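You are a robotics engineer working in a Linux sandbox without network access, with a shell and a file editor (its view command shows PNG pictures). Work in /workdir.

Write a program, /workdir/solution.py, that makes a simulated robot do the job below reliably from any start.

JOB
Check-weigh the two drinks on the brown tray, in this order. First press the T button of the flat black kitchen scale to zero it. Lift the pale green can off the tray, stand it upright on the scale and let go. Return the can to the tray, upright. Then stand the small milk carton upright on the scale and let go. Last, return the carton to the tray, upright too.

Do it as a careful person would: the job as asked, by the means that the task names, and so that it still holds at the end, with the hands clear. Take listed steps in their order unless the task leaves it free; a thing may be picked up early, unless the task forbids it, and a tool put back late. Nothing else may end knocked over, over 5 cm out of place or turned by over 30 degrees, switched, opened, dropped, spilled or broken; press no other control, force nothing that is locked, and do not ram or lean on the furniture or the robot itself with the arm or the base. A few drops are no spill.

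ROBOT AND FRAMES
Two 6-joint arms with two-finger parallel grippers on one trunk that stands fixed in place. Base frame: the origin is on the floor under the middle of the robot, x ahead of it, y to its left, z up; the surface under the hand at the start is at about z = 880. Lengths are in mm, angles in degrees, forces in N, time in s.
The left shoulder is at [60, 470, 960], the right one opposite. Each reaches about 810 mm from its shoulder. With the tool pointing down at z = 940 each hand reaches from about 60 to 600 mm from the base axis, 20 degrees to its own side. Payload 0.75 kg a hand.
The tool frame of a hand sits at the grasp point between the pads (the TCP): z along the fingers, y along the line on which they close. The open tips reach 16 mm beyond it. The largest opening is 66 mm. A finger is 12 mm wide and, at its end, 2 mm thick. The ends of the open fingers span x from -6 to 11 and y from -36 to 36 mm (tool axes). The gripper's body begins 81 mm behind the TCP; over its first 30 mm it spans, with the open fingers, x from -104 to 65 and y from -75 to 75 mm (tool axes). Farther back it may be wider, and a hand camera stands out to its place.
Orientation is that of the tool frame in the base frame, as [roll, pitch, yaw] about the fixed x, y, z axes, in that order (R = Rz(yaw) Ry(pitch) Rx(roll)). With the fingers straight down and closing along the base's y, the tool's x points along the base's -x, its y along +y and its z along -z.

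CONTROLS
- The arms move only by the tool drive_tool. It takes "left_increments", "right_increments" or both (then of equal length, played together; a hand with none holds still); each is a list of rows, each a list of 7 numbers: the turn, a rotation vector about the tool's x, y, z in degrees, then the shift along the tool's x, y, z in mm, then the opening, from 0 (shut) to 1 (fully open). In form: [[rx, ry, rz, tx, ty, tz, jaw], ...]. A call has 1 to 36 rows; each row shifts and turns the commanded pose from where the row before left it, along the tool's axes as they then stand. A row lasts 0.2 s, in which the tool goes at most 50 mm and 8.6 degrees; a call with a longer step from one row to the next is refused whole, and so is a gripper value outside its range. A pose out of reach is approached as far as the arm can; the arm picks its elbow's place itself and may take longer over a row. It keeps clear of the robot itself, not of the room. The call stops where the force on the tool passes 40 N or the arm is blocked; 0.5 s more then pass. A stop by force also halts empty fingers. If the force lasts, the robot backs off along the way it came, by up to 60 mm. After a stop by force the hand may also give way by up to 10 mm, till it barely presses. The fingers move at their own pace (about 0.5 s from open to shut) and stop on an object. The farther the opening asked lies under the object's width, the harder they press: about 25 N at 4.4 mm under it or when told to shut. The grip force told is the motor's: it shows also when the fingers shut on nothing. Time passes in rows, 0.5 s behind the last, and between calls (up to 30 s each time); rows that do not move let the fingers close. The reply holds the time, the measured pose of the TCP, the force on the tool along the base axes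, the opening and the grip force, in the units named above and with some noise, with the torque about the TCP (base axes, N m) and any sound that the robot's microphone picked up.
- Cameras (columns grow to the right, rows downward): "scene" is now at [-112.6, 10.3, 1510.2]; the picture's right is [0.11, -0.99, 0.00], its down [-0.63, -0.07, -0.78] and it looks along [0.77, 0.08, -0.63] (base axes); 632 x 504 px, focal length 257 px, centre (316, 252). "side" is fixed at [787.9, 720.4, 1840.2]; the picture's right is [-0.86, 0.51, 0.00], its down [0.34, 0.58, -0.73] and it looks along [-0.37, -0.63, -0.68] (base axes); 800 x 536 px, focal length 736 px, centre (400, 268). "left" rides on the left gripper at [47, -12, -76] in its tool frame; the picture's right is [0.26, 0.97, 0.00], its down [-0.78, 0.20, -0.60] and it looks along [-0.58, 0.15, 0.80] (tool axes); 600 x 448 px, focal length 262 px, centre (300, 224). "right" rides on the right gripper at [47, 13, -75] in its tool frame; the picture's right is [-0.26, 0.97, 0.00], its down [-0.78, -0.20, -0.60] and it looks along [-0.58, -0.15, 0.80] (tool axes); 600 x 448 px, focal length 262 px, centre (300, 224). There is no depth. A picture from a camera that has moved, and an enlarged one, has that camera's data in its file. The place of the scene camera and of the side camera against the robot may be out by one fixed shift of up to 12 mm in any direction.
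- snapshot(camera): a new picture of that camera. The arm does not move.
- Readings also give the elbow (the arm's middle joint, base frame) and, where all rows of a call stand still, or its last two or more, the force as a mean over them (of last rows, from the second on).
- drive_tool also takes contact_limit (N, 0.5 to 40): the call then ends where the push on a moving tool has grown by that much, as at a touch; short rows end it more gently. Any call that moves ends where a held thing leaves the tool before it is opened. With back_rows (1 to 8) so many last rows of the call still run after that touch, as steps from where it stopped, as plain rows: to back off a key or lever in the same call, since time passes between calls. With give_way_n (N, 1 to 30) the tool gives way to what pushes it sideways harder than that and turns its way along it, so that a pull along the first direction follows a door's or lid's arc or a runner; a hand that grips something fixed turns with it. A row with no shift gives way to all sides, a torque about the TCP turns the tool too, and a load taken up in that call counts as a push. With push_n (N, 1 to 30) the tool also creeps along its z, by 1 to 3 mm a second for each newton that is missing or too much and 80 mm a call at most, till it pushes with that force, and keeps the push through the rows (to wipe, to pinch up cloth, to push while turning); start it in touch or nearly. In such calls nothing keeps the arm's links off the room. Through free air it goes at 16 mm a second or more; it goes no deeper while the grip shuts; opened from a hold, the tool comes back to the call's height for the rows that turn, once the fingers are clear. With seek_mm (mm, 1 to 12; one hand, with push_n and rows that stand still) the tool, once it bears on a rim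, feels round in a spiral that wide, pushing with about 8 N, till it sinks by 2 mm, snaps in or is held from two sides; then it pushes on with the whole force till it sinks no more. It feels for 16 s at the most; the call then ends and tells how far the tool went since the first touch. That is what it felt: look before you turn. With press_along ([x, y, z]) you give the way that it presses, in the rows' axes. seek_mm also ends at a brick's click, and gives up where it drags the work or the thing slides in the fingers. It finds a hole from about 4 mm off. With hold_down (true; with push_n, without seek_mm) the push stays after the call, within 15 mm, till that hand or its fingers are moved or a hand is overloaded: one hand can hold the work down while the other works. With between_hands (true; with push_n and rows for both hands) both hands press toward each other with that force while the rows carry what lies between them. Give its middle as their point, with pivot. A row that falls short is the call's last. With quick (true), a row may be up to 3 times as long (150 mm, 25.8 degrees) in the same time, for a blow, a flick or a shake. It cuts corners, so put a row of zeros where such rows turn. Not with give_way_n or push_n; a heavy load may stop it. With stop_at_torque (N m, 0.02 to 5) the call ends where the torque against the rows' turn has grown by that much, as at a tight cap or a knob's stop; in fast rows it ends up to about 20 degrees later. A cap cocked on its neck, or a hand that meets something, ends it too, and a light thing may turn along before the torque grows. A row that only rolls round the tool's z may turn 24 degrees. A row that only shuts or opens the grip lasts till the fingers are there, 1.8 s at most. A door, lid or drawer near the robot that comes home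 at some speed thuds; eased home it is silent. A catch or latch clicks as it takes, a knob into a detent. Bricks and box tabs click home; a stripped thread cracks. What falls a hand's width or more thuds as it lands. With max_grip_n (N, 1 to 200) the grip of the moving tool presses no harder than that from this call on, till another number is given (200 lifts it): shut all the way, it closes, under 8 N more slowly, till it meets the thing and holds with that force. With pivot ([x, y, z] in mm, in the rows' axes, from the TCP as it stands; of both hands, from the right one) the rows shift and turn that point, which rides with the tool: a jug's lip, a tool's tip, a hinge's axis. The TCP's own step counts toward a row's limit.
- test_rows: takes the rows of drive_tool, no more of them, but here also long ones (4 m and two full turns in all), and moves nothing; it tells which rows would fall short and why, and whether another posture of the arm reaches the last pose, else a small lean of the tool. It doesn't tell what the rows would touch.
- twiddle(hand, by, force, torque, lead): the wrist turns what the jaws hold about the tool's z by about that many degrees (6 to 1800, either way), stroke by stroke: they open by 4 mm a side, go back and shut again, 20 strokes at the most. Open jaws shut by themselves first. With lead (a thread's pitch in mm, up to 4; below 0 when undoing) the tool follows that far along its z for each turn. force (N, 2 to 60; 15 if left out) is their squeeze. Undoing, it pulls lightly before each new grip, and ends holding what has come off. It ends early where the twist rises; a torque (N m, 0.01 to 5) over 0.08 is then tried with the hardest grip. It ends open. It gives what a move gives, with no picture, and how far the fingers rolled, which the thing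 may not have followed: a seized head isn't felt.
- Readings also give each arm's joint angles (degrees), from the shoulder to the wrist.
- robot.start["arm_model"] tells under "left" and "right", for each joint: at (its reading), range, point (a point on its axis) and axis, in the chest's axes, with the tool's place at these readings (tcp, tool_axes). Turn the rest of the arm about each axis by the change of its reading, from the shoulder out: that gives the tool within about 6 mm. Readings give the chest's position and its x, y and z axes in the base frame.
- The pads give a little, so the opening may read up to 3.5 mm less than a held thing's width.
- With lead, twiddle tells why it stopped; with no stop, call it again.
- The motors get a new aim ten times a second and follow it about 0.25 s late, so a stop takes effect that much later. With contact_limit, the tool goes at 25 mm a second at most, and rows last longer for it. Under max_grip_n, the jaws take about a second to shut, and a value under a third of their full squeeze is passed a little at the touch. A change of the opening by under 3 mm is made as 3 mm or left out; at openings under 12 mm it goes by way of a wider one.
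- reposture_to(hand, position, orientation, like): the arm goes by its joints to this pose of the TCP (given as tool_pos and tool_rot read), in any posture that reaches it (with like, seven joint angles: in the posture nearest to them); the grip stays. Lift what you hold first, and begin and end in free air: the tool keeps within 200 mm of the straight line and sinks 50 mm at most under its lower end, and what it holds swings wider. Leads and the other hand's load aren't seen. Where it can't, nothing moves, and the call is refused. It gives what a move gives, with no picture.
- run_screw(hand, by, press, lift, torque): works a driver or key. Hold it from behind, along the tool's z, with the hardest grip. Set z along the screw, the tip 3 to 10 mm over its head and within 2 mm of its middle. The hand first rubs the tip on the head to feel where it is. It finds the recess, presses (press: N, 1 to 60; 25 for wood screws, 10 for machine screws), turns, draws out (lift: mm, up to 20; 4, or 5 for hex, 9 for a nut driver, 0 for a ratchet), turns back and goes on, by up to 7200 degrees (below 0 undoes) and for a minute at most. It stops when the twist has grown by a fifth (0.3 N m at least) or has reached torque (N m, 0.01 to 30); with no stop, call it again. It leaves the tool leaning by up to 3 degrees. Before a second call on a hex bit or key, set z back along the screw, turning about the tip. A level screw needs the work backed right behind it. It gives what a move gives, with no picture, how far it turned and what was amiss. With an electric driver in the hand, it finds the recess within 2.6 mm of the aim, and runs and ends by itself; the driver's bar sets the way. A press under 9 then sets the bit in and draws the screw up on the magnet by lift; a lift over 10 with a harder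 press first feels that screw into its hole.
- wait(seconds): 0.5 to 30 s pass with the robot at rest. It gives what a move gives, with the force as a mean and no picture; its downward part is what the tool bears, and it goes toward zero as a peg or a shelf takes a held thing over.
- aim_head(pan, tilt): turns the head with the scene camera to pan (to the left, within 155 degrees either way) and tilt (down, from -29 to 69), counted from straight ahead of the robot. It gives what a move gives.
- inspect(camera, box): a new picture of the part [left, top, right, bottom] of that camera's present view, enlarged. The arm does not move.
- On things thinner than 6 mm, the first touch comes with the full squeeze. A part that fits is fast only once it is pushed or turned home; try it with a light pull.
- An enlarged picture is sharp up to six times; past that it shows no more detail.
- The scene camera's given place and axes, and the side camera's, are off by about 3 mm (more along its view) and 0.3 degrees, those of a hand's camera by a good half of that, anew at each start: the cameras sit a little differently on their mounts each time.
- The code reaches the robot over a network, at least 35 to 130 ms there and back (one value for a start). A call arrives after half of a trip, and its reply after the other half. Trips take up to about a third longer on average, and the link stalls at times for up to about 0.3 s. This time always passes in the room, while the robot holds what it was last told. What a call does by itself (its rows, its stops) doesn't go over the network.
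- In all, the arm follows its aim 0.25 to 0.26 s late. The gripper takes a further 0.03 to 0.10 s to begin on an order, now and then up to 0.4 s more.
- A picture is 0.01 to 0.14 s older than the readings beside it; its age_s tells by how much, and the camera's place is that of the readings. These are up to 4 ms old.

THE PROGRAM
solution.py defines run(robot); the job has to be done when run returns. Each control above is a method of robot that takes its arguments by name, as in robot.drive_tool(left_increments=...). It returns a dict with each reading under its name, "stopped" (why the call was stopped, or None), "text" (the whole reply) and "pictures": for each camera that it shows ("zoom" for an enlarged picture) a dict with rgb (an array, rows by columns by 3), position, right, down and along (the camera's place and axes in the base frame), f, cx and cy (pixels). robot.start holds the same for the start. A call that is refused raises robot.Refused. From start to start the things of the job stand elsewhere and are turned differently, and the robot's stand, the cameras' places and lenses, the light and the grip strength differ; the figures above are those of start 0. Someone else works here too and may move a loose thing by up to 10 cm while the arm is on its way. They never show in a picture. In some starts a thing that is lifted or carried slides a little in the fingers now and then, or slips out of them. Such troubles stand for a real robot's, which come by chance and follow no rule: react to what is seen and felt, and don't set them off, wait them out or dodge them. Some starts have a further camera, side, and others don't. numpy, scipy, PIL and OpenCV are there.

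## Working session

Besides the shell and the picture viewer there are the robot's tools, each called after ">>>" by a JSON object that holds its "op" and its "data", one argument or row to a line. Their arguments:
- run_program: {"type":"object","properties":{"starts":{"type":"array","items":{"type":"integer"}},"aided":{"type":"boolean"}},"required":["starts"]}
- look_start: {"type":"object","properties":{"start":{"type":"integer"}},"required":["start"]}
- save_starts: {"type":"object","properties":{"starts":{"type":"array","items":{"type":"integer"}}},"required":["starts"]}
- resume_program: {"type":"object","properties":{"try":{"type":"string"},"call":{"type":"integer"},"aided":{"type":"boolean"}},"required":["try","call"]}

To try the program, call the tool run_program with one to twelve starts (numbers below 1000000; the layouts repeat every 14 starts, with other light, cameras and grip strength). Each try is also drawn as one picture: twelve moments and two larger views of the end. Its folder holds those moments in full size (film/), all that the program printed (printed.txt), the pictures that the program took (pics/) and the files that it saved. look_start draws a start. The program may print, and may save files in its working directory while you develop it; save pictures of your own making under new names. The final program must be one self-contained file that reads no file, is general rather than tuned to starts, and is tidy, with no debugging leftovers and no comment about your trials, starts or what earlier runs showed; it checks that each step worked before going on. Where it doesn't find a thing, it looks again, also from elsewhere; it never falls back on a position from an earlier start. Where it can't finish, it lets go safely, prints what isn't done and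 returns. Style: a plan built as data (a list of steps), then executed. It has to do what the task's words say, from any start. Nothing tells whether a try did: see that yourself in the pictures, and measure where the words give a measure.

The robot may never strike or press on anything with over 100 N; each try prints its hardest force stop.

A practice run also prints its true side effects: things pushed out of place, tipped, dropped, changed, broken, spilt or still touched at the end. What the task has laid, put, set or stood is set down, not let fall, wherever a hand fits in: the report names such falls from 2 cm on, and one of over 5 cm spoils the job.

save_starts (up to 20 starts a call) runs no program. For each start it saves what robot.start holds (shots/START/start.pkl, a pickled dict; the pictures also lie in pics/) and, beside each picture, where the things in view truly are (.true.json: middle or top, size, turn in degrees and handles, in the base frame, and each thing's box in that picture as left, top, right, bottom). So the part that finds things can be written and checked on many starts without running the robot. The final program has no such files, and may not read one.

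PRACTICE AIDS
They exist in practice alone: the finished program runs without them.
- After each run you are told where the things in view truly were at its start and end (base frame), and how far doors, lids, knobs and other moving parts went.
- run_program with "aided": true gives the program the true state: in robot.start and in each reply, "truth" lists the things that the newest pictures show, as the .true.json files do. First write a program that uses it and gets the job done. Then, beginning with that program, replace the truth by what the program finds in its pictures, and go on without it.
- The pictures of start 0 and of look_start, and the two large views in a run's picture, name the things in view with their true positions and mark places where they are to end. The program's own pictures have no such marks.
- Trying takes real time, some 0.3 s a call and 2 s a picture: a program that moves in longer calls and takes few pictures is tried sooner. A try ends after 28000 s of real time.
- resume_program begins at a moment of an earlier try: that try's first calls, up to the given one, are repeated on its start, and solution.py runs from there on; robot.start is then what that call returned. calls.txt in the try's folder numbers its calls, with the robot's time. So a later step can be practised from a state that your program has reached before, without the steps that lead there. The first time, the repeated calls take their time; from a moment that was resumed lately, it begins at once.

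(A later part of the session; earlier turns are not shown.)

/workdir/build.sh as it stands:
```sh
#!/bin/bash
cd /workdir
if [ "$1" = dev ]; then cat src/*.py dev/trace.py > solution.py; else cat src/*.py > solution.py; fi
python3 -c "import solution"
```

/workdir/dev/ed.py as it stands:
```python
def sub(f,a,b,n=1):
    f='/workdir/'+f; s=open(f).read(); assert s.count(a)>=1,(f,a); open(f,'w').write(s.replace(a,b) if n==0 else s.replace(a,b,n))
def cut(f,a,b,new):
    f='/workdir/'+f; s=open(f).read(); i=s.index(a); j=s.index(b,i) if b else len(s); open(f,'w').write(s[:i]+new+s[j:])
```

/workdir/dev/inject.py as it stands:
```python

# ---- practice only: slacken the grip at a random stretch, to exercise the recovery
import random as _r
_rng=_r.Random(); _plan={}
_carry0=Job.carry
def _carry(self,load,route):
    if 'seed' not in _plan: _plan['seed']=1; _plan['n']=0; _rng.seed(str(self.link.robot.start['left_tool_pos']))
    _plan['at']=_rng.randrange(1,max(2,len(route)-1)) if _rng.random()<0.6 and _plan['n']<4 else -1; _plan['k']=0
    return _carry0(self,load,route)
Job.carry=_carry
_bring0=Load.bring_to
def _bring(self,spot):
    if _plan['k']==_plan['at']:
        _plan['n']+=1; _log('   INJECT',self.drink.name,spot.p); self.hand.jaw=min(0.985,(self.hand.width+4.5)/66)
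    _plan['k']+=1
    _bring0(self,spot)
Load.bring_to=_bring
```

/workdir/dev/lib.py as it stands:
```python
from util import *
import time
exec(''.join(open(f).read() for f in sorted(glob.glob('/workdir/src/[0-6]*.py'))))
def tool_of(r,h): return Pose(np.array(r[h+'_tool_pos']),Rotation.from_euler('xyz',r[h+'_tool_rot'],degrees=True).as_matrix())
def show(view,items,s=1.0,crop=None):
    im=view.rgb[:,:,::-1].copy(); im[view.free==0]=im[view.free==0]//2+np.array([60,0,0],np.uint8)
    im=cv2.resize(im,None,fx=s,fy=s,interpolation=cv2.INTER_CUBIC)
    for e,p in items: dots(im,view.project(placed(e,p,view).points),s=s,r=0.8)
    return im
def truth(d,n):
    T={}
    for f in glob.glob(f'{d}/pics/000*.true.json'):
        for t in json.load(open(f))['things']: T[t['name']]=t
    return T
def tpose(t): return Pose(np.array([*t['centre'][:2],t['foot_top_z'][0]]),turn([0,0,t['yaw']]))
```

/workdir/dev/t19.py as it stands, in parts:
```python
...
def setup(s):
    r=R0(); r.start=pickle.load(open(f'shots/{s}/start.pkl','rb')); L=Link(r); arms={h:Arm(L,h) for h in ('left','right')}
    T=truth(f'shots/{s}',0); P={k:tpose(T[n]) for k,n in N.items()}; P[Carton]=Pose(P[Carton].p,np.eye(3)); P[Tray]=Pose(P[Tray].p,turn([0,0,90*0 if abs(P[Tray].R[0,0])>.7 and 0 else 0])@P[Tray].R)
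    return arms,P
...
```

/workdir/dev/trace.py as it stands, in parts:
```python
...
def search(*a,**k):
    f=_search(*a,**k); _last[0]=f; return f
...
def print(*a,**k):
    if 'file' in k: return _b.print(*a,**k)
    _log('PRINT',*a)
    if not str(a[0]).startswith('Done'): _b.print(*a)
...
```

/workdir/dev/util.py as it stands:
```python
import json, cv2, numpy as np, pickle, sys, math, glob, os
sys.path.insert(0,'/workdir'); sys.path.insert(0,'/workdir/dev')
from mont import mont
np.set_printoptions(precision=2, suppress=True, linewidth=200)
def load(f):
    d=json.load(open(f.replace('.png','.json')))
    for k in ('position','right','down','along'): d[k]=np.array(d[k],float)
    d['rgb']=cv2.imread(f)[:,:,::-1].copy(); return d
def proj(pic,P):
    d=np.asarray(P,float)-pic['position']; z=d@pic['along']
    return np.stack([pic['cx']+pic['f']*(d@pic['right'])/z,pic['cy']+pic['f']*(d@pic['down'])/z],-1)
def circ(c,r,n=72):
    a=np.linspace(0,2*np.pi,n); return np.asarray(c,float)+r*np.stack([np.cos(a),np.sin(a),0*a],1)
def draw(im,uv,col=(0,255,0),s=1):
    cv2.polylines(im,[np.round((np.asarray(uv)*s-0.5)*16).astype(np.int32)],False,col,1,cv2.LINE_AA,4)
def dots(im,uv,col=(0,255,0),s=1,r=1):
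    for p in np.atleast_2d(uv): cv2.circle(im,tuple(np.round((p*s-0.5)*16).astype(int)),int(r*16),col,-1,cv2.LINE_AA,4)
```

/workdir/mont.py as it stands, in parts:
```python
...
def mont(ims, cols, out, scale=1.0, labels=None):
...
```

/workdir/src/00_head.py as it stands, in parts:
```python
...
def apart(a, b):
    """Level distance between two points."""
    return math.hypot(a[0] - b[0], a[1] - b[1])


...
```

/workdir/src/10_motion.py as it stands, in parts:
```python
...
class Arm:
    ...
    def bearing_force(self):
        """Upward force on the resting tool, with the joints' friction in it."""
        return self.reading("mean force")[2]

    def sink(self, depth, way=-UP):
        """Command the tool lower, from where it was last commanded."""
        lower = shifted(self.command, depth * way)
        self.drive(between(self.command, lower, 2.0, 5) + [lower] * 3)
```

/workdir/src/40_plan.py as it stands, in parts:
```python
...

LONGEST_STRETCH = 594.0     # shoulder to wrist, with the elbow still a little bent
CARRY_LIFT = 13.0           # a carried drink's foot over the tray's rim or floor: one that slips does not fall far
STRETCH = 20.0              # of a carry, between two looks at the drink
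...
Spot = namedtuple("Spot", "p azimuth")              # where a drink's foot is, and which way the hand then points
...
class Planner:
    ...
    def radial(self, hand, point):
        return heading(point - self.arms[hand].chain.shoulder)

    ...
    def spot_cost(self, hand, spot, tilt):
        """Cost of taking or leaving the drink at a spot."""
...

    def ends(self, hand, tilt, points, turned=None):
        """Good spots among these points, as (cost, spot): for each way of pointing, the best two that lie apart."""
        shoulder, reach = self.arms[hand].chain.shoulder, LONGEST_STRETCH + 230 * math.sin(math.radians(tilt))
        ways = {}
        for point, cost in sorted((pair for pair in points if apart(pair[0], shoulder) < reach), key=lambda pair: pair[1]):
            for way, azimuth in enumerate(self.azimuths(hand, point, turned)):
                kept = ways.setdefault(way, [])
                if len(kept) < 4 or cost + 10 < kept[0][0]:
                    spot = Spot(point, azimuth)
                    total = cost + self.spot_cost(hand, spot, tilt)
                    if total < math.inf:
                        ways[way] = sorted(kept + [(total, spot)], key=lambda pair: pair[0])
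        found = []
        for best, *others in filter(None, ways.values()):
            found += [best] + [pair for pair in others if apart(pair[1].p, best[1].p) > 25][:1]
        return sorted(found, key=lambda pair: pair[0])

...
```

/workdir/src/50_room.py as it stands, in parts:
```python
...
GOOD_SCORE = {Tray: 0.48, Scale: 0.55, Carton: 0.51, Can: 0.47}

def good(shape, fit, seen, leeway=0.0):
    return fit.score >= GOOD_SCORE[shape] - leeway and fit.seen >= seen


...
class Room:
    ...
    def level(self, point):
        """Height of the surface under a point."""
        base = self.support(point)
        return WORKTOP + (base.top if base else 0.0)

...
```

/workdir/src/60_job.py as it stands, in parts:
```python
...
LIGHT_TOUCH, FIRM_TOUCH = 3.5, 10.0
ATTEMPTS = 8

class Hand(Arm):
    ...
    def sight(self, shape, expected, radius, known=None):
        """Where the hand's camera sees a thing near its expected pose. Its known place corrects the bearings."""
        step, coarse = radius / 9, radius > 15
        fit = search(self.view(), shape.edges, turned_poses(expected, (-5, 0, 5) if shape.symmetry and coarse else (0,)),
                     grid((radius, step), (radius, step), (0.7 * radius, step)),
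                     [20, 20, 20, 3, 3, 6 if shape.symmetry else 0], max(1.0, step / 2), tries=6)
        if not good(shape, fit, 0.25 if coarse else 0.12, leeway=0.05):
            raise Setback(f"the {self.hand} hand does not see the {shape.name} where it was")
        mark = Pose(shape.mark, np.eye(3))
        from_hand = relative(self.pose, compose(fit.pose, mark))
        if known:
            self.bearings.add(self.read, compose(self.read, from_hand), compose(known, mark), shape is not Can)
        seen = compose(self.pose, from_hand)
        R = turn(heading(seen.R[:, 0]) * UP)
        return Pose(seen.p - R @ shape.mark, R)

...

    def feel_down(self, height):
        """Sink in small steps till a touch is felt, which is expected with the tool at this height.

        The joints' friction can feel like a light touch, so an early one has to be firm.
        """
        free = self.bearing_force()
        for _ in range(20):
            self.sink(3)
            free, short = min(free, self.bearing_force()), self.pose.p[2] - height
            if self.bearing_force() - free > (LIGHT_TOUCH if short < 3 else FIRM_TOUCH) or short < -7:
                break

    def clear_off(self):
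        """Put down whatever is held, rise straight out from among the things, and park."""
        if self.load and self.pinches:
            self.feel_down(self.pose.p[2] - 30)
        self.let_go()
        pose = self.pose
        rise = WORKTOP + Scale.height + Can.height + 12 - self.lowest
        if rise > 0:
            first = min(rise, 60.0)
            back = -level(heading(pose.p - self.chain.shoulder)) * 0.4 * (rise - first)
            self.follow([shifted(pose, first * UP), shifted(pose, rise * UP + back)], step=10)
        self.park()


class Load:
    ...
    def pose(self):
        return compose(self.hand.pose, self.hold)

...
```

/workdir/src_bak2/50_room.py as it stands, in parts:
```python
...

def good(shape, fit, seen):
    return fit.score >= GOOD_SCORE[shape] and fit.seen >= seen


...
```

```bash
cd /workdir; python3 dev/summ.py runs/024_* | sed 's/\/None//g'; grep -v follow runs/024_start211/trace.txt | grep -B6 -A4 FAIL | cut -c1-200;  grep -v follow runs/024_start218/trace.txt | grep -B4 -A3 FAIL | cut -c1-200
```

```text
024_start211   539 #397 {'carton': 0.6, 'scale': 0.74, 'can': 0.58, 'in': 0.52} clicks 1 
   can l-2/55
      ***    85 #55   sight FAIL can 0.14 0.68 
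      ***    85 #55 PRINT Trying again: the left hand does not see the can where it was.
   can l1/62 w57.9 -> k18 touch +1/5
   can r82/55 w58.2 -> k17 touch -1/4
   carton l0/48 w56.9 [SHIFT k2 t4 low 897 lean -2 w56.9 POOR] -> k4 touch +1/6
   carton l-55/48 w56.9 [SHIFT k18 t40 low 908 lean -1 w56.9] -> k29 touch +1/3
   carton l-66/48 w57.4 -> k28 touch -1/6
024_start212   468 #346 {'carton': 0.6, 'scale': 0.72, 'can': 0.56, 'in': 0.47} clicks 1 
   can r66/74 w57.0 -> k18 touch -1/6
   can r57/55 w58.4 -> k18 touch -2/7
   carton l0/62 w56.8 -> k32 touch -0/5
   carton r45/48 w56.8 -> k22 touch -0/4
024_start213   470 #355 {'carton': 0.58, 'scale': 0.71, 'can': 0.66, 'in': 0.54} clicks 1 
      ***    59 #40   sight FAIL scale 0.34 0.38 
      ***    59 #40 PRINT Trying again: the right hand does not see the scale where it was.
   can r37/48 w59.2 -> k18 touch +1/5
   can r16/48 w58.9 -> k18 touch -2/6
   carton l0/62 w56.9 -> k26 touch +0/6
   carton l-59/62 w56.9 -> k24 touch -0/4
024_start214   463 #341 {'carton': 0.59, 'scale': 0.69, 'can': 0.62, 'in': 0.51} clicks 1 
   can l-1/55 w58.7 -> k18 touch +1/3
   can r83/55 w58.1 -> k17 touch +1/4
   carton l1/48 w56.8 -> k28 touch +1/5
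   carton l-50/48 w56.8 -> k27 touch -0/6
024_start215   436 #332 {'carton': 0.59, 'scale': 0.69, 'can': 0.64, 'in': 0.54} clicks 1 
   can r51/55 w58.4 -> k15 touch +1/6
   can r17/48 w58.8 -> k13 touch -2/8
   carton l1/48 w56.7 -> k24 touch +2/7
   carton l-47/48 w56.7 -> k22 touch -2/5
024_start216   539 #406 {'carton': 0.54, 'scale': 0.62, 'can': 0.6, 'in': 0.54} clicks 1 
   can l2/74 w57.5 -> k17 touch -0/6
   can r0/55 w58.8 -> k16 touch +0/10
   carton l1/62 w56.8 [SHIFT k11 t25 low 908 lean 2 w56.8] -> k35 touch +3/13
   can l-43/40 w60.0 -> k14 touch -2/6
   carton r46/40 w56.8 -> k16 touch -2/4
024_start217   428 #300 {'carton': 0.55, 'scale': 0.62, 'can': 0.58, 'in': 0.57} clicks 1 
   can r48/48 w58.5 -> k15 touch -0/5
   can r6/48 w58.5 -> k15 touch +3/4
   carton l0/62 w56.8 -> k23 touch +1/5
   carton r44/40 w56.8 -> k18 touch +1/4
024_start218   433 #328 {'carton': 0.51, 'scale': 0.67, 'can': 0.64, 'in': 0.52} clicks 1 
   can l-1/55
      ***    82 #53   sight FAIL can 0.22 0.69 
      ***    82 #53 PRINT Trying again: the left hand does not see the can where it was.
   can l-16/55 w58.5 -> k16 touch -3/5
   can l-56/55 w58.7 -> k13 touch +0/5
   carton l1/48 w56.8 -> k24 touch -1/9
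   carton l-56/48 w56.8 -> k24 touch +2/4
024_start219   496 #366 {'carton': 0.58, 'scale': 0.73, 'can': 0.62, 'in': 0.56} clicks 1 
   can r36/48 w59.1 -> k18 touch -1/6
   can r18/40 w59.5 [SHIFT k4 t11 low 901 lean -14 w58.5] -> k17 touch -3/2
   carton l-90/48 w56.8 -> k7 touch -0/6
   carton r19/55 w56.8 -> k23 touch -0/5
   carton r-7/48 w56.8 -> k23 touch -0/4
024_start220   464 #334 {'carton': 0.47, 'scale': 0.66, 'can': 0.63, 'in': 0.52} clicks 1 
   can l-0/48 w59.0 -> k18 touch -1/4
   can l-64/48 w59.2 -> k16 touch +0/5
   carton l1/40 w56.8 -> k24 touch -2/6
   carton l-65/40 w56.8 -> k25 touch +3/6
024_start221   479 #349 {'carton': 0.61, 'scale': 0.67, 'can': 0.57, 'in': 0.52} clicks 1 
   can l-1/62 w57.9 -> k16 touch +1/3
   can r16/55 w58.6 -> k16 touch -1/6
   carton l1/55 w56.8 -> k31 touch +3/5
   carton l-43/55 w57.0 -> k26 touch -3/5
024_start222   472 #362 {'carton': 0.6, 'scale': 0.73, 'can': 0.57, 'in': 0.56} clicks 1 
   can l2/74 w57.4 -> k18 touch -2/5
   can r1/55 w57.8 -> k17 touch -1/10
   carton l1/62 w56.6 -> k34 touch -1/5
   carton l-44/62 w57.0 -> k29 touch +2/4
   68 #45     sink z 918.4 f 16.0
   78 #51 survey tray [482. 170.] -0 0.62/1.00 | scale [ 371. -172.] 4 0.75/0.23 | carton [485. 252.] 0 0.63/1.00  | can [484. 120.] -0 0.67/1.00 
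   78 #51 PRINT Done: press the T button.
   78 #51 take can left az -2 55
   82 #53   sight left can 0.61 0.83 vs exp [-3.7  2.   2.6] yaw -0.1 
   85 #55     low can 0.14 0.68 [479.4 119.3 890.3]
   85 #55   sight FAIL can 0.14 0.68 
   85 #55 PRINT Trying again: the left hand does not see the can where it was.
   93 #61 survey tray [482. 170.] -0 0.62/1.00 | scale [ 371. -172.] 4 0.75/0.23 | carton [485. 252.] 0 0.63/1.00  | can [545. 104.] -0 0.66/1.00 
   93 #61 take can left az 1 62
   98 #63   sight left can 0.58 0.83 vs exp [-2.1  3.1  2.9] yaw -0.1 
   74 #49 PRINT Done: press the T button.
   74 #49 take can left az -1 55
   79 #51   sight left can 0.65 0.82 vs exp [-2.9  0.3  3.3] yaw 0.3 
   82 #53     low can 0.22 0.69 [491.1 121.3 896.1]
   82 #53   sight FAIL can 0.22 0.69 
   82 #53 PRINT Trying again: the left hand does not see the can where it was.
   88 #58 survey tray [493. 172.] 0 0.62/1.00 | scale [ 453. -115.] -116 0.69/0.34 | carton [494. 255.] 1 0.63/1.00  | can [431. 159.] 0 0.63/0.97 
   88 #58 take can left az -16 55
```

```bash
cd /workdir && grep -A20 "set down" runs/024_start216/trace.txt | cut -c1-200 | awk '/set down/{n++} n==3' | head -24; grep "survey" runs/024_start216/trace.txt | tail -4 | cut -c1-200; grep -n "sight.*carton\|take carton" runs/024_start220/trace.txt | cut -c1-120; python3 - <<'E'
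import sys; sys.path.insert(0,'dev')
from t19 import *
arms,P=setup(6); c=arms['left'].chain; print(c.upper,c.fore,c.hand,c.shoulder)
E
```

```text
  346 #267 set down [ 484.4 -158.6  898. ] az -44 tcp z 951.5 width 56.8 [ 59.  53.   0.  45. -34.  26.  44.]
  349 #268      follow l J0.5 out 572 dq [-0.1  0.2  0.8] err q [-0.02, 0.1, -0.37] cmd [-0.09, -1.07, 0.04] err [ 0.3  0.8 -0.7] learnt [-0.82, -0.84]
  350 #269     sink z 956.8 f 3.2
  352 #270     sink z 955.7 f 4.0
  353 #271     sink z 955.7 f 5.1
  355 #272     sink z 955.6 f 5.9
  356 #273     sink z 955.4 f 6.4
  358 #274     sink z 955.3 f 7.7
  360 #275     sink z 955.1 f 8.4
  361 #276     sink z 955.2 f 9.5
  363 #277     sink z 955.1 f 10.6
  364 #278     sink z 955.0 f 11.3
  366 #279     sink z 955.0 f 12.0
  368 #280     sink z 955.0 f 12.7
  369 #281     sink z 954.9 f 13.8
  371 #282      follow l J0.5 out 571 dq [ 0.  0. -0.] err q [-0.03, 0.02, -0.39] cmd [0.06, -2.54, -0.08] err [-0.1  0.3  0.2] learnt [-0.82, -0.84]
  372 #283   jaws left 1.0 200 -> 66.0 0.0 
  376 #284      follow l J1.0 out 571 dq [  0.   -2.1 -10. ] err q [0.0, -0.08, 0.3] cmd [0.06, -1.83, 0.37] err [-0.4  1.  -2.5] learnt [-0.76, -0.84]
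  379 #285      follow l J1.0 out 513 dq [  2.  -17.6  11.8] err q [0.01, -0.21, 0.51] cmd [0.06, -1.71, 0.25] err [-0.9  2.1 -2.5] learnt [-0.59, -0.84]
  387 #290     low carton 0.31 1.00 [450.3 106.1 884. ]
  387 #290 survey tray [536. 170.] -0 0.61/1.00 | scale [ 489. -174.] -104 0.62/0.28 | carton [ 482. -163.] -44 0.59/1.00  | can [455. 108.] -0 0.68/1.00 
--
  254 #180 survey tray [536. 170.] 0 0.61/1.00 | scale [ 489. -174.] -104 0.62/0.28 | carton [538. 253.] 1 0.65/1.00  | can [455. 108.] 0 0.66/1.00 
  387 #290 survey tray [536. 170.] -0 0.61/1.00 | scale [ 489. -174.] -104 0.62/0.28 | carton [ 482. -163.] -44 0.59/1.00  | can [455. 108.] -0 0.68/1.00 
  465 #347 survey tray [537. 170.] -0 0.61/1.00 | scale [ 489. -174.] -104 0.62/0.28 | carton [ 482. -163.] -44 0.59/1.00  | can [653. 236.] -0 0.63/1.00 
  539 #406 survey tray [536. 170.] 0 0.61/1.00 | scale [ 489. -174.] -104 0.62/0.28 | carton [426. 104.] 148 0.65/1.00  | can [653. 236.] 0 0.63/1.00 
3:   21 #14   sight left carton 0.58 0.79 vs exp [ 0.2 -0.2 -0.5] yaw 0.2 ('off', array([ 0.3, -0.2, -0.2,  2.2, -0.5,  
4:   24 #16   sight left carton 0.67 0.85 vs exp [ 1.1  0.8 -0.1] yaw 1.4 ('off', array([ 0.3, -0.1, -0.1,  1.8, -0.9,  
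5:   28 #18   sight left carton 0.65 0.84 vs exp [-0.8 -2.8 -1.1] yaw 0.9 ('off', array([ 0.4, -0.1, -0.1,  1.7, -1.2,  
145:  256 #175 take carton left az 1 40
146:  260 #177   sight left carton 0.69 0.70 vs exp [-0.5 -1.6 -1.2] yaw -1.5 
148:  263 #179   sight left carton 0.70 0.69 vs exp [0.8 1.2 0.6] yaw 0.6 ('off', array([ 0.5,  0.2, -0.2,  1.9, -1.2,  
150:  266 #181   sight left carton 0.66 0.55 vs exp [-1.5  0.2  1.1] yaw 0.5 
221:  361 #253 take carton left az -65 40
222:  366 #255   sight left carton 0.47 0.82 vs exp [ 4.9 -0.1 -0.7] yaw 116.3 
224:  369 #257   sight left carton 0.64 0.68 vs exp [-2.   0.7  0.3] yaw 114.7 ('off', array([ 0.4,  0.2, -0.3,  1.9, -1
226:  372 #259   sight left carton 0.59 0.58 vs exp [ 0.5 -0.2 -1. ] yaw 116.0 
305.82423142798217 299.9912390199054 199.8100097596714 [ 60.09 469.89 959.9 ]
```

```bash
cd /workdir && python3 - <<'E'
import sys,re,glob; sys.path.insert(0,'dev')
from lib import *
ims=[]
for d in ('runs/024_start220','runs/023_start206','runs/023_start204','runs/024_start218'):
    pics={h:sorted(glob.glob(f'{d}/pics/*_{h}.png'))[1:] for h in('left','right')}; idx={'left':0,'right':0}; h=None
    for l in open(d+'/trace.txt'):
        m=re.search(r'take \w+ (\w+) az',l)
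        if m: h=m[1]
        m=re.search(r' sight (left|right) (\w+) (\S+)',l)
        if m:
            if m[2]=='carton' and float(m[3])<0.52: print(d,pics[m[1]][idx[m[1]]],l[:100]); ims.append(cv2.imread(pics[m[1]][idx[m[1]]]))
            idx[m[1]]+=1
        m=re.search(r'PRINT Trying again: the (left|right) hand does not see',l)
        if m: idx[m[1]]+=1
        if 'inhand' in l: idx[h]+=1+('REGRIP' in l)
mont(ims,2,'v/a.png',1.2)
E
```

```text
runs/024_start220 runs/024_start220/pics/292_left.png   366 #255   sight left carton 0.47 0.82 vs exp [ 4.9 -0.1 -0.7] yaw 116.3 

runs/023_start206 runs/023_start206/pics/299_left.png   360 #262   sight left carton 0.47 0.79 vs exp [ 4.9  1.6 -4.4] yaw 116.0 

runs/023_start204 runs/023_start204/pics/306_left.png   358 #269   sight left carton 0.47 0.74 vs exp [  3.6   4.5 -10.8] yaw -59.3 

runs/024_start218 runs/024_start218/pics/017_left.png    19 #14   sight left carton 0.51 0.79 vs exp [-11.5   5.   -2. ] yaw -6.4 ('off', array([ 0.1, -0.
```

View /workdir/v/a.png

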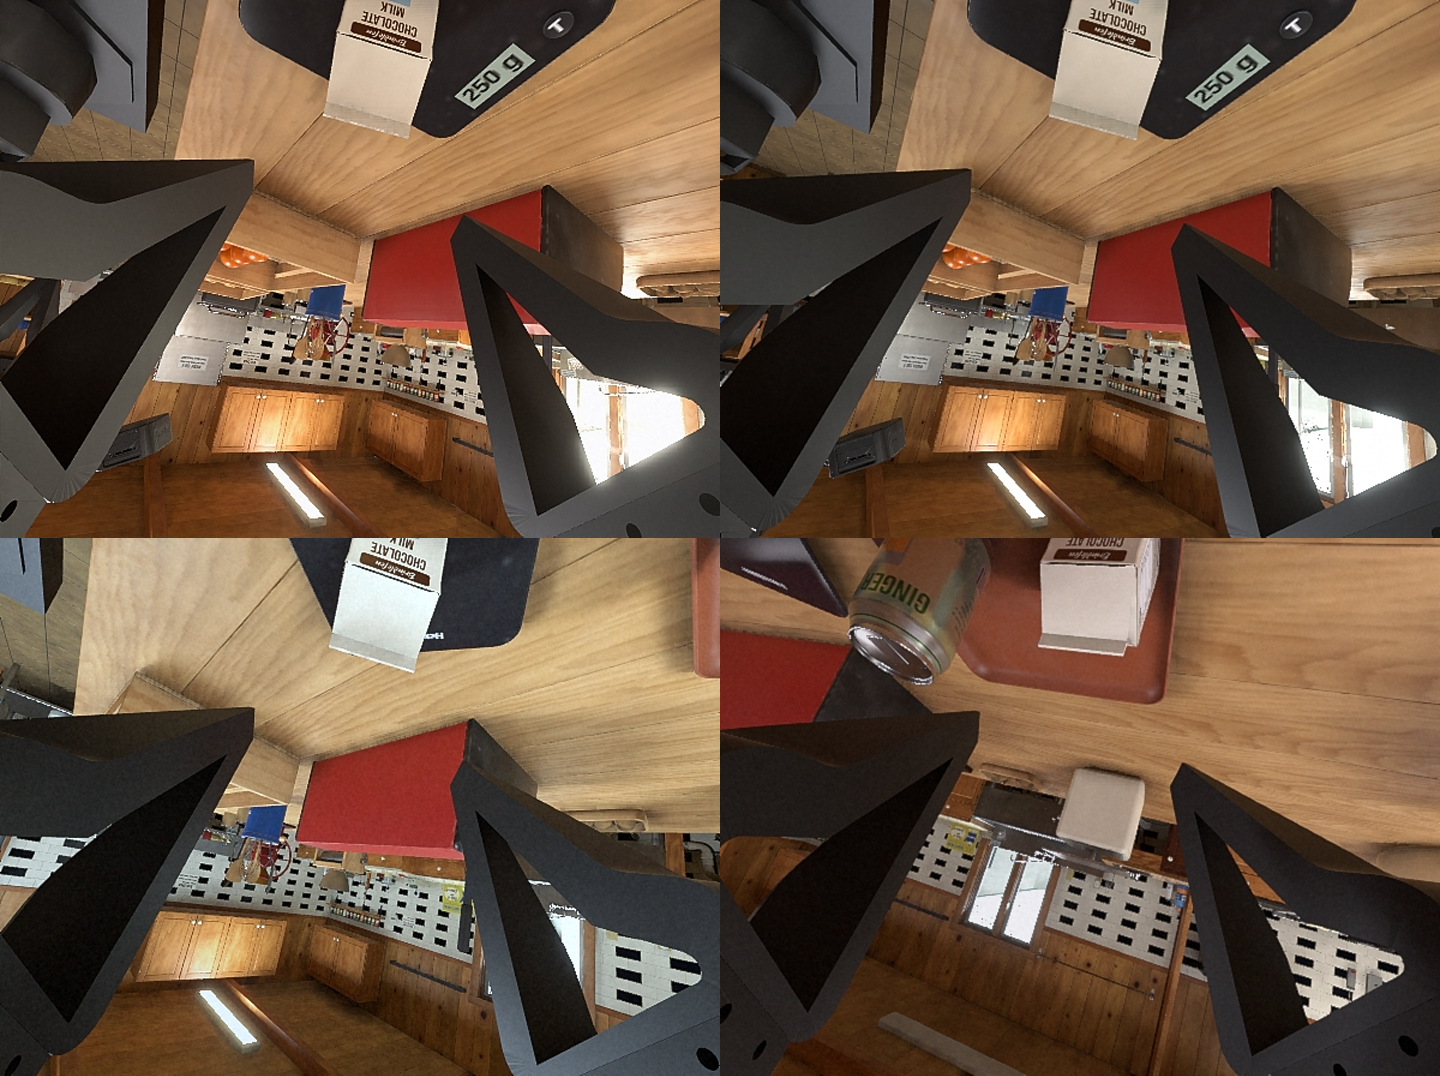

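```bash
cd /workdir && python3 - <<'E'
import sys; sys.path.insert(0,'dev')
from ed import *
f='src/60_job.py'
cut(f,"    def feel_down(","    def clear_off(",'''    def feel_down(self, height):
        """Sink in small steps till a touch is felt, which is expected with the tool at this height.

        The joints' friction can feel like a light touch, so an early one has to be firm or to hold the hand up.
        """
        free, overs = self.bearing_force(), [math.inf] * 4
        for _ in range(20):
            self.sink(3)
            free = min(free, self.bearing_force())
            overs.append(self.pose.p[2] - height)
            likely = overs[-1] < 3 or overs[-5] - overs[-1] < 1.5
            if self.bearing_force() - free > (LIGHT_TOUCH if likely else FIRM_TOUCH) or overs[-1] < -7:
                break

''')
sub(f,"if not good(shape, fit, 0.25 if coarse else 0.12, leeway=0.05):","if fit.score < SIGHT_SCORE[shape] or fit.seen < (0.25 if coarse else 0.12):")
sub(f,"ATTEMPTS = 8","SIGHT_SCORE = {Scale: 0.5, Carton: 0.42, Can: 0.44}\nATTEMPTS = 8")
sub('src/50_room.py','''def good(shape, fit, seen, leeway=0.0):
    return fit.score >= GOOD_SCORE[shape] - leeway and''','''def good(shape, fit, seen):
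    return fit.score >= GOOD_SCORE[shape] and''')
f='src/40_plan.py'
sub(f,'''    def ends(self, hand, tilt, points, turned=None):
        """Good spots among these points, as (cost, spot): for each way of pointing, the best two that lie apart."""
''','''    def ends(self, hand, tilt, points, turned=None):
        """Good spots among these points, as (cost, spot): for each way of pointing, the best two that lie apart.

        Turned is told for a drink that stands there; a spot to leave one on has to spare some reach.
        """
        spare = SPARE_REACH if turned is None else 0.0
''')
sub(f,'''                    spot = Spot(point, azimuth)
                    total = cost + self.spot_cost(hand, spot, tilt)
                    if total < math.inf:
                        ways[way] = sorted(kept + [(total, spot)], key=lambda pair: pair[0])
''','''                    farther = point + spare * level(self.radial(hand, point))
                    total = cost + self.spot_cost(hand, Spot(farther, azimuth), tilt)
                    if total < math.inf:
                        ways[way] = sorted(kept + [(total, Spot(point, azimuth))], key=lambda pair: pair[0])
''')
sub(f,"CARRY_LIFT =","SPARE_REACH = 7.0           # where a drink is set down, so that the same hand can take it again\nCARRY_LIFT =")
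E
python3 dev/t19.py none 1; python3 dev/t19.py scale 6;  python3 dev/t19.py can 6; python3 dev/t19.py carton 6
```

```text
0 none None Dr48 Dr48 Dl55 Dl48  1s
1 none None Dr62 Dl55 Dl48 Dl48  1s
2 none None Dr62 Dr55 Dl62 Dl62  1s
3 none None Dr40 Dr48 Dl55 Dl55  1s
4 none None Dr62 Dr55 Dl48 Dl48  1s
5 none None Dr55 Dr48 Dl48 Dl48  1s
6 none None Rl48Dr48 Dr55 Dl62 Dl62  3s
7 none None Dr40 Dr48 Rl48Dr40 Dr40  3s
8 none None Dr62 Dl55 Dl48 Dl48  1s
9 none None Dr48 Dr48 Rl48Dr40 Dr48  3s
10 none None Dl48 Dl48 Dl40 Dl40  1s
11 none None Dr62 Dr55 Dl55 Dl55  1s
12 none None Dl74 Dr55 Dl62 Dl62  2s
13 none None Dr40 Dr48 Rl48Dr40 Dr48  3s
14 Counter({'D': 56, 'r': 29, 'R': 4}) max t 3.3521437644958496
6 scale [ 563. -181.] RD D ARD D  7s
6 scale [ 495. -263.] RD D ARD D  7s
6 scale [ 554. -127.] RD D AD D  8s
12 scale [ 491. -263.] RD D ARD D  7s
12 scale [ 523. -232.] RD D ARD D  8s
84 Counter({'D': 336, 'R': 36, 'A': 5}) max t 8.105207920074463
6 can [492. 184.] (76)ARD D ARD D  20s
7 can [522.  83.] (79)AD D D D  2s
84 Counter({'D': 336, 'R': 40, 'A': 3}) max t 20.020039319992065
6 carton [542. 159.] RD D (114)AD D  9s
6 carton [572. 197.] RD D (159)AD D  11s
6 carton [567. 192.] RD D (152)AD D  11s
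84 Counter({'D': 336, 'R': 37, 'A': 3}) max t 25.76691961288452
```

```bash
cd /workdir && sed -i 's/^LONGEST_STRETCH = 594.0/LONGEST_STRETCH = 598.0/; s/^SPARE_REACH = 7.0/SPARE_REACH = 6.0/' src/40_plan.py && python3 dev/t19.py none 1; python3 dev/t19.py scale 6; grep -n "paced" -A12 src/10_motion.py | sed -n 1,14p
```

```text
0 none None Dr48 Dr55 Dl55 Dl48  2s
1 none None Dr62 Dr55 Dl48 Dl48  2s
2 none None Dr62 Dr55 Dl62 Dl62  2s
3 none None Dr40 Dr48 Dl55 Dl55  1s
4 none None Dr62 Dr55 Dl48 Dl48  2s
5 none None Dr55 Dr55 Dl55 Dl55  1s
6 none None Dl74 Dr55 Dl62 Dl62  2s
7 none None Dr40 Dr48 Dl62 Dr40  1s
8 none None Dr62 Dr55 Dl48 Dl48  2s
9 none None Dr48 Dr48 Rl48Dr40 Dr48  4s
10 none None Dl48 Dl48 Dl40 Dl40  1s
11 none None Dr62 Dr55 Dl48 Dl48  2s
12 none None Dl74 Dr55 Dl62 Dl62  2s
13 none None Dr40 Dr48 Rl48Dr40 Dr48  4s
14 Counter({'D': 56, 'r': 29, 'R': 2}) max t 3.648259162902832
6 scale [ 563. -181.] RD D ARD D  8s
6 scale [ 495. -263.] RD D ARD D  7s
6 scale [ 554. -127.] RD D AD D  10s
12 scale [ 491. -263.] RD D ARD D  9s
12 scale [ 523. -232.] RD D ARD D  8s
84 Counter({'D': 336, 'R': 32, 'A': 5}) max t 9.962880849838257
204:    def paced(self, waypoints, step, degrees):
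205-        """Readings to pass on straight lines through these poses, a row apart; the start and the end are gentle."""
206-        poses = [self.pose]
207-        for waypoint in waypoints:
208-            poses += between(poses[-1], waypoint, step / 4, degrees / 4)
209-        reads = [self.read] + [self.chain.within_reach(self.bearings.read(pose)) for pose in poses[1:]]
210-        shifts = np.linalg.norm(np.diff([read.p for read in reads], axis=0), axis=1)
211-        turns = np.array([np.linalg.norm(turn_of(b.R @ a.R.T)) for a, b in zip(reads, reads[1:])])
212-        # The straighter the arm, the larger the force that is read from the joints' drag, so the slower they go.
213-        bends = np.abs(np.diff([self.chain.arm_joints(read) for read in reads], axis=0)).max(1)
214-        bends *= np.interp([self.chain.stretch(read) for read in reads[1:]], [540, 595], [1, 2.5])
215-        rows = np.r_[0, np.cumsum(np.max([shifts / step, turns / degrees, bends / degrees], axis=0) + 1e-6)]
216-        strides = np.ones(math.ceil(rows[-1]) + 1)
--
```

```bash
cd /workdir && ./build.sh dev && cat dev/inject.py >> solution.py && python3 -c "import solution"
```

```text
(no output)
```

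>>> {"op": "run_program", "data": {
  "starts": [1,2,3,4,5,6,7,8],
  "aided": true
}}

```text
start 1: the program ran to its end; ended at 502 s after 374 calls; force stops 0; side effects: none; picture: runs/025_start1/film.png
truly, at the start (base frame, mm): kitchen scale tare button middle [436.0, -251.0, 899.0], slid to -0.0 (shut 0.0, open 2.0); empty soda can middle [480.0, 120.0, 945.0], turned -90.0 degrees; kitchen scale middle [374.0, -170.0, 889.0], turned 5.0 degrees; mess tray middle [480.0, 170.0, 890.0], turned 0.0 degrees; chocolate milk carton middle [480.0, 250.0, 933.0], turned -90.0 degrees; orange middle [354.0, -685.0, 918.0], turned -39.0 degrees; orange middle [356.0, -782.0, 920.0], turned -171.0 degrees; orange middle [366.0, -610.0, 921.0], turned -101.0 degrees; orange middle [451.0, -708.0, 919.0], turned 135.0 degrees; orange crate middle [440.0, -770.0, 935.0], turned -94.0 degrees; orange middle [440.0, -628.0, 919.0], turned -52.0 degrees; orange middle [453.0, -780.0, 920.0], turned 53.0 degrees; orange middle [335.0, -854.0, 919.0], turned 124.0 degrees; orange middle [440.0, -865.0, 920.0], turned -141.0 degrees; orange middle [542.0, -617.0, 921.0], turned 125.0 degrees; orange middle [340.0, -941.0, 921.0], turned -107.0 degrees
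truly, at the end (base frame, mm): kitchen scale tare button middle [436.0, -251.0, 899.0], slid to -0.0 (shut 0.0, open 2.0); empty soda can middle [482.0, 105.0, 945.0], turned -91.0 degrees; kitchen scale middle [374.0, -170.0, 889.0], turned 5.0 degrees; mess tray middle [480.0, 170.0, 890.0], turned 0.0 degrees; chocolate milk carton middle [481.0, 239.0, 933.0], turned -92.0 degrees; orange middle [366.0, -610.0, 921.0], turned -101.0 degrees; orange middle [440.0, -628.0, 919.0], turned -52.0 degrees; orange middle [354.0, -685.0, 918.0], turned -39.0 degrees
truly, parts that move: kitchen scale tare button slides from 0 (shut) to 2 (open) mm: -0 at the start, -0 to 2 on the way, -0 at the end; third island back left drawer slides from 0 (shut) to 260 (open) mm: 0 at the start, 0 to 0 on the way, 0 at the end; bread bin lid turns from 0 (shut) to 78 (open) degrees: -0 at the start, -0 to -0 on the way, -0 at the end

start 2: the program ran to its end; ended at 516 s after 355 calls; force stops 0; side effects: tray was pushed out of place; picture: runs/025_start2/film.png
truly, at the start (base frame, mm): kitchen scale tare button middle [543.0, -273.0, 899.0], slid to -0.0 (shut 0.0, open 2.0); empty soda can middle [480.0, 120.0, 945.0], turned -90.0 degrees; kitchen scale middle [477.0, -195.0, 889.0], turned 8.0 degrees; mess tray middle [480.0, 170.0, 890.0], turned 0.0 degrees; chocolate milk carton middle [480.0, 250.0, 933.0], turned -90.0 degrees; orange middle [354.0, -685.0, 918.0], turned -39.0 degrees; orange middle [356.0, -782.0, 920.0], turned -171.0 degrees; orange middle [366.0, -609.0, 921.0], turned -101.0 degrees; orange middle [451.0, -708.0, 919.0], turned 135.0 degrees; orange crate middle [440.0, -770.0, 935.0], turned -94.0 degrees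; orange middle [336.0, -854.0, 919.0], turned 124.0 degrees; orange middle [453.0, -780.0, 920.0], turned 53.0 degrees; orange middle [440.0, -628.0, 919.0], turned -52.0 degrees; orange middle [440.0, -865.0, 920.0], turned -141.0 degrees; orange middle [340.0, -940.0, 921.0], turned -107.0 degrees; orange middle [543.0, -617.0, 921.0], turned 125.0 degrees
truly, at the end (base frame, mm): kitchen scale tare button middle [571.0, -286.0, 899.0], slid to -0.0 (shut 0.0, open 2.0); empty soda can middle [654.0, 116.0, 945.0], turned -59.0 degrees; kitchen scale middle [498.0, -215.0, 889.0], turned 13.0 degrees; mess tray middle [652.0, 187.0, 890.0], turned 28.0 degrees; chocolate milk carton middle [400.0, 220.0, 929.0], turned -88.0 degrees; orange middle [366.0, -609.0, 921.0], turned -101.0 degrees; orange middle [440.0, -628.0, 919.0], turned -52.0 degrees; orange middle [354.0, -685.0, 918.0], turned -39.0 degrees
truly, parts that move: kitchen scale tare button slides from 0 (shut) to 2 (open) mm: -0 at the start, -0 to 2 on the way, -0 at the end; bread bin lid turns from 0 (shut) to 78 (open) degrees: -0 at the start, -0 to -0 on the way, -0 at the end; third island back left drawer slides from 0 (shut) to 260 (open) mm: 0 at the start, 0 to 0 on the way, 0 at the end
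Stopped: no hand can bring the carton to the scale. Not done: stand the carton on the scale and let go; return the carton to the tray; check that both drinks stand on the tray.

start 3: the program ran to its end; ended at 441 s after 324 calls; force stops 0; side effects: none; picture: runs/025_start3/film.png
truly, at the start (base frame, mm): kitchen scale tare button middle [463.0, -124.0, 899.0], slid to -0.0 (shut 0.0, open 2.0); empty soda can middle [480.0, 20.0, 945.0], turned -90.0 degrees; kitchen scale middle [384.0, -189.0, 889.0], turned 97.0 degrees; mess tray middle [480.0, 70.0, 890.0], turned 0.0 degrees; chocolate milk carton middle [480.0, 150.0, 933.0], turned -90.0 degrees
truly, at the end (base frame, mm): kitchen scale tare button middle [463.0, -124.0, 899.0], slid to -0.0 (shut 0.0, open 2.0); empty soda can middle [459.0, 9.0, 945.0], turned -90.0 degrees; kitchen scale middle [384.0, -189.0, 889.0], turned 97.0 degrees; mess tray middle [480.0, 70.0, 890.0], turned 0.0 degrees; chocolate milk carton middle [455.0, 136.0, 933.0], turned -90.0 degrees; salad spinner crank middle [284.0, 700.0, 947.0], turned to 0.0 degrees (shut 0.0, open 360.0); orange middle [366.0, -709.0, 921.0], turned -101.0 degrees
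truly, parts that move: kitchen scale tare button slides from 0 (shut) to 2 (open) mm: -0 at the start, -0 to 2 on the way, -0 at the end; salad spinner crank turns from 0 (shut) to 360 (open) degrees: 0 at the start, 0 to 0 on the way, 0 at the end

start 4: the program ran to its end; ended at 298 s after 208 calls; force stops 0; side effects: soda can tipped; picture: runs/025_start4/film.png
truly, at the start (base frame, mm): kitchen scale tare button middle [345.0, -69.0, 899.0], slid to -0.0 (shut 0.0, open 2.0); empty soda can middle [480.0, 120.0, 945.0], turned -90.0 degrees; kitchen scale middle [392.0, -160.0, 889.0], turned 175.0 degrees; mess tray middle [480.0, 170.0, 890.0], turned 0.0 degrees; chocolate milk carton middle [480.0, 250.0, 933.0], turned -90.0 degrees
truly, at the end (base frame, mm): kitchen scale tare button middle [345.0, -69.0, 899.0], slid to -0.0 (shut 0.0, open 2.0); empty soda can middle [409.0, -37.0, 928.0], turned -69.0 degrees; kitchen scale middle [392.0, -160.0, 889.0], turned 175.0 degrees; mess tray middle [480.0, 170.0, 890.0], turned 0.0 degrees; chocolate milk carton middle [480.0, 250.0, 933.0], turned -90.0 degrees; orange middle [366.0, -609.0, 921.0], turned -101.0 degrees; orange middle [440.0, -628.0, 919.0], turned -52.0 degrees; orange middle [354.0, -685.0, 918.0], turned -39.0 degrees
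truly, parts that move: kitchen scale tare button slides from 0 (shut) to 2 (open) mm: -0 at the start, -0 to 2 on the way, -0 at the end; third island back left drawer slides from 0 (shut) to 260 (open) mm: 0 at the start, 0 to 0 on the way, 0 at the end
Trying again: the can has slipped out.
Stopped: the can cannot be found standing upright. Not done: stand the can on the scale and let go; return the can to the tray; stand the carton on the scale and let go; return the carton to the tray; check that both drinks stand on the tray.

start 5: the program ran to its end; ended at 446 s after 337 calls; force stops 0; side effects: none; picture: runs/025_start5/film.png
truly, at the start (base frame, mm): kitchen scale tare button middle [357.0, -57.0, 899.0], slid to -0.0 (shut 0.0, open 2.0); empty soda can middle [480.0, 70.0, 945.0], turned -90.0 degrees; kitchen scale middle [413.0, -142.0, 889.0], turned -179.0 degrees; mess tray middle [480.0, 120.0, 890.0], turned 0.0 degrees; chocolate milk carton middle [480.0, 200.0, 933.0], turned -90.0 degrees
truly, at the end (base frame, mm): kitchen scale tare button middle [357.0, -57.0, 899.0], slid to -0.0 (shut 0.0, open 2.0); empty soda can middle [477.0, 53.0, 945.0], turned -93.0 degrees; kitchen scale middle [413.0, -142.0, 889.0], turned -179.0 degrees; mess tray middle [480.0, 120.0, 890.0], turned 0.0 degrees; chocolate milk carton middle [483.0, 185.0, 933.0], turned -100.0 degrees; orange middle [366.0, -660.0, 921.0], turned -101.0 degrees; salad spinner crank middle [284.0, 750.0, 947.0], turned to 0.0 degrees (shut 0.0, open 360.0); orange middle [440.0, -678.0, 919.0], turned -52.0 degrees; orange middle [354.0, -735.0, 918.0], turned -39.0 degrees
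truly, parts that move: kitchen scale tare button slides from 0 (shut) to 2 (open) mm: -0 at the start, -0 to 2 on the way, -0 at the end; salad spinner crank turns from 0 (shut) to 360 (open) degrees: 0 at the start, 0 to 0 on the way, 0 at the end

start 6: the program ran to its end; ended at 300 s after 214 calls; force stops 0; side effects: soda can tipped; picture: runs/025_start6/film.png
truly, at the start (base frame, mm): kitchen scale tare button middle [386.0, -205.0, 899.0], slid to -0.0 (shut 0.0, open 2.0); empty soda can middle [530.0, 120.0, 945.0], turned -90.0 degrees; kitchen scale middle [483.0, -172.0, 889.0], turned -104.0 degrees; mess tray middle [530.0, 170.0, 890.0], turned 0.0 degrees; chocolate milk carton middle [530.0, 250.0, 933.0], turned -90.0 degrees
truly, at the end (base frame, mm): kitchen scale tare button middle [387.0, -205.0, 899.0], slid to -0.0 (shut 0.0, open 2.0); empty soda can middle [357.0, -16.0, 913.0], turned -41.0 degrees; kitchen scale middle [483.0, -172.0, 889.0], turned -104.0 degrees; mess tray middle [530.0, 170.0, 890.0], turned 0.0 degrees; chocolate milk carton middle [530.0, 250.0, 933.0], turned -90.0 degrees; orange middle [416.0, -610.0, 921.0], turned -101.0 degrees; orange middle [404.0, -685.0, 918.0], turned -39.0 degrees; orange middle [490.0, -628.0, 919.0], turned -52.0 degrees
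truly, parts that move: kitchen scale tare button slides from 0 (shut) to 2 (open) mm: -0 at the start, -0 to 2 on the way, -0 at the end; third island back left drawer slides from 0 (shut) to 260 (open) mm: 0 at the start, 0 to 0 on the way, 0 at the end; bread bin lid turns from 0 (shut) to 78 (open) degrees: -0 at the start, -0 to -0 on the way, -0 at the end
Trying again: the T button did not click.
Trying again: the can has slipped out.
Stopped: the can cannot be found standing upright. Not done: stand the can on the scale and let go; return the can to the tray; stand the carton on the scale and let go; return the carton to the tray; check that both drinks stand on the tray.

start 7: the program ran to its end; ended at 545 s after 388 calls; force stops 0; side effects: none; picture: runs/025_start7/film.png
truly, at the start (base frame, mm): kitchen scale tare button middle [445.0, -100.0, 899.0], slid to -0.0 (shut 0.0, open 2.0); empty soda can middle [480.0, 20.0, 945.0], turned -90.0 degrees; kitchen scale middle [478.0, -197.0, 889.0], turned 166.0 degrees; mess tray middle [480.0, 70.0, 890.0], turned 0.0 degrees; chocolate milk carton middle [480.0, 150.0, 933.0], turned -90.0 degrees
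truly, at the end (base frame, mm): kitchen scale tare button middle [445.0, -100.0, 899.0], slid to -0.0 (shut 0.0, open 2.0); empty soda can middle [481.0, 27.0, 945.0], turned -90.0 degrees; kitchen scale middle [478.0, -197.0, 889.0], turned 166.0 degrees; mess tray middle [480.0, 70.0, 890.0], turned 0.0 degrees; chocolate milk carton middle [376.0, 95.0, 933.0], turned -132.0 degrees; salad spinner crank middle [284.0, 700.0, 947.0], turned to 0.0 degrees (shut 0.0, open 360.0); orange middle [366.0, -709.0, 921.0], turned -101.0 degrees
truly, parts that move: kitchen scale tare button slides from 0 (shut) to 2 (open) mm: -0 at the start, -0 to 2 on the way, -0 at the end; salad spinner crank turns from 0 (shut) to 360 (open) degrees: 0 at the start, 0 to 0 on the way, 0 at the end; bread bin lid turns from 0 (shut) to 78 (open) degrees: -0 at the start, -0 to -0 on the way, -0 at the end

start 8: the program ran to its end; ended at 541 s after 409 calls; force stops 0; side effects: none; picture: runs/025_start8/film.png
truly, at the start (base frame, mm): kitchen scale tare button middle [338.0, -125.0, 899.0], slid to -0.0 (shut 0.0, open 2.0); empty soda can middle [480.0, 120.0, 945.0], turned -90.0 degrees; kitchen scale middle [440.0, -114.0, 889.0], turned -117.0 degrees; mess tray middle [480.0, 170.0, 890.0], turned 0.0 degrees; chocolate milk carton middle [480.0, 250.0, 933.0], turned -90.0 degrees
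truly, at the end (base frame, mm): kitchen scale tare button middle [338.0, -125.0, 899.0], slid to -0.0 (shut 0.0, open 2.0); empty soda can middle [481.0, 104.0, 945.0], turned -80.0 degrees; kitchen scale middle [440.0, -114.0, 889.0], turned -117.0 degrees; mess tray middle [480.0, 170.0, 890.0], turned 0.0 degrees; chocolate milk carton middle [451.0, 236.0, 933.0], turned -96.0 degrees; orange middle [366.0, -610.0, 921.0], turned -101.0 degrees; orange middle [440.0, -628.0, 919.0], turned -52.0 degrees; orange middle [354.0, -685.0, 918.0], turned -39.0 degrees
truly, parts that move: kitchen scale tare button slides from 0 (shut) to 2 (open) mm: -0 at the start, -0 to 2 on the way, -0 at the end; bread bin lid turns from 0 (shut) to 78 (open) degrees: -0 at the start, -0 to -0 on the way, -0 at the end
```

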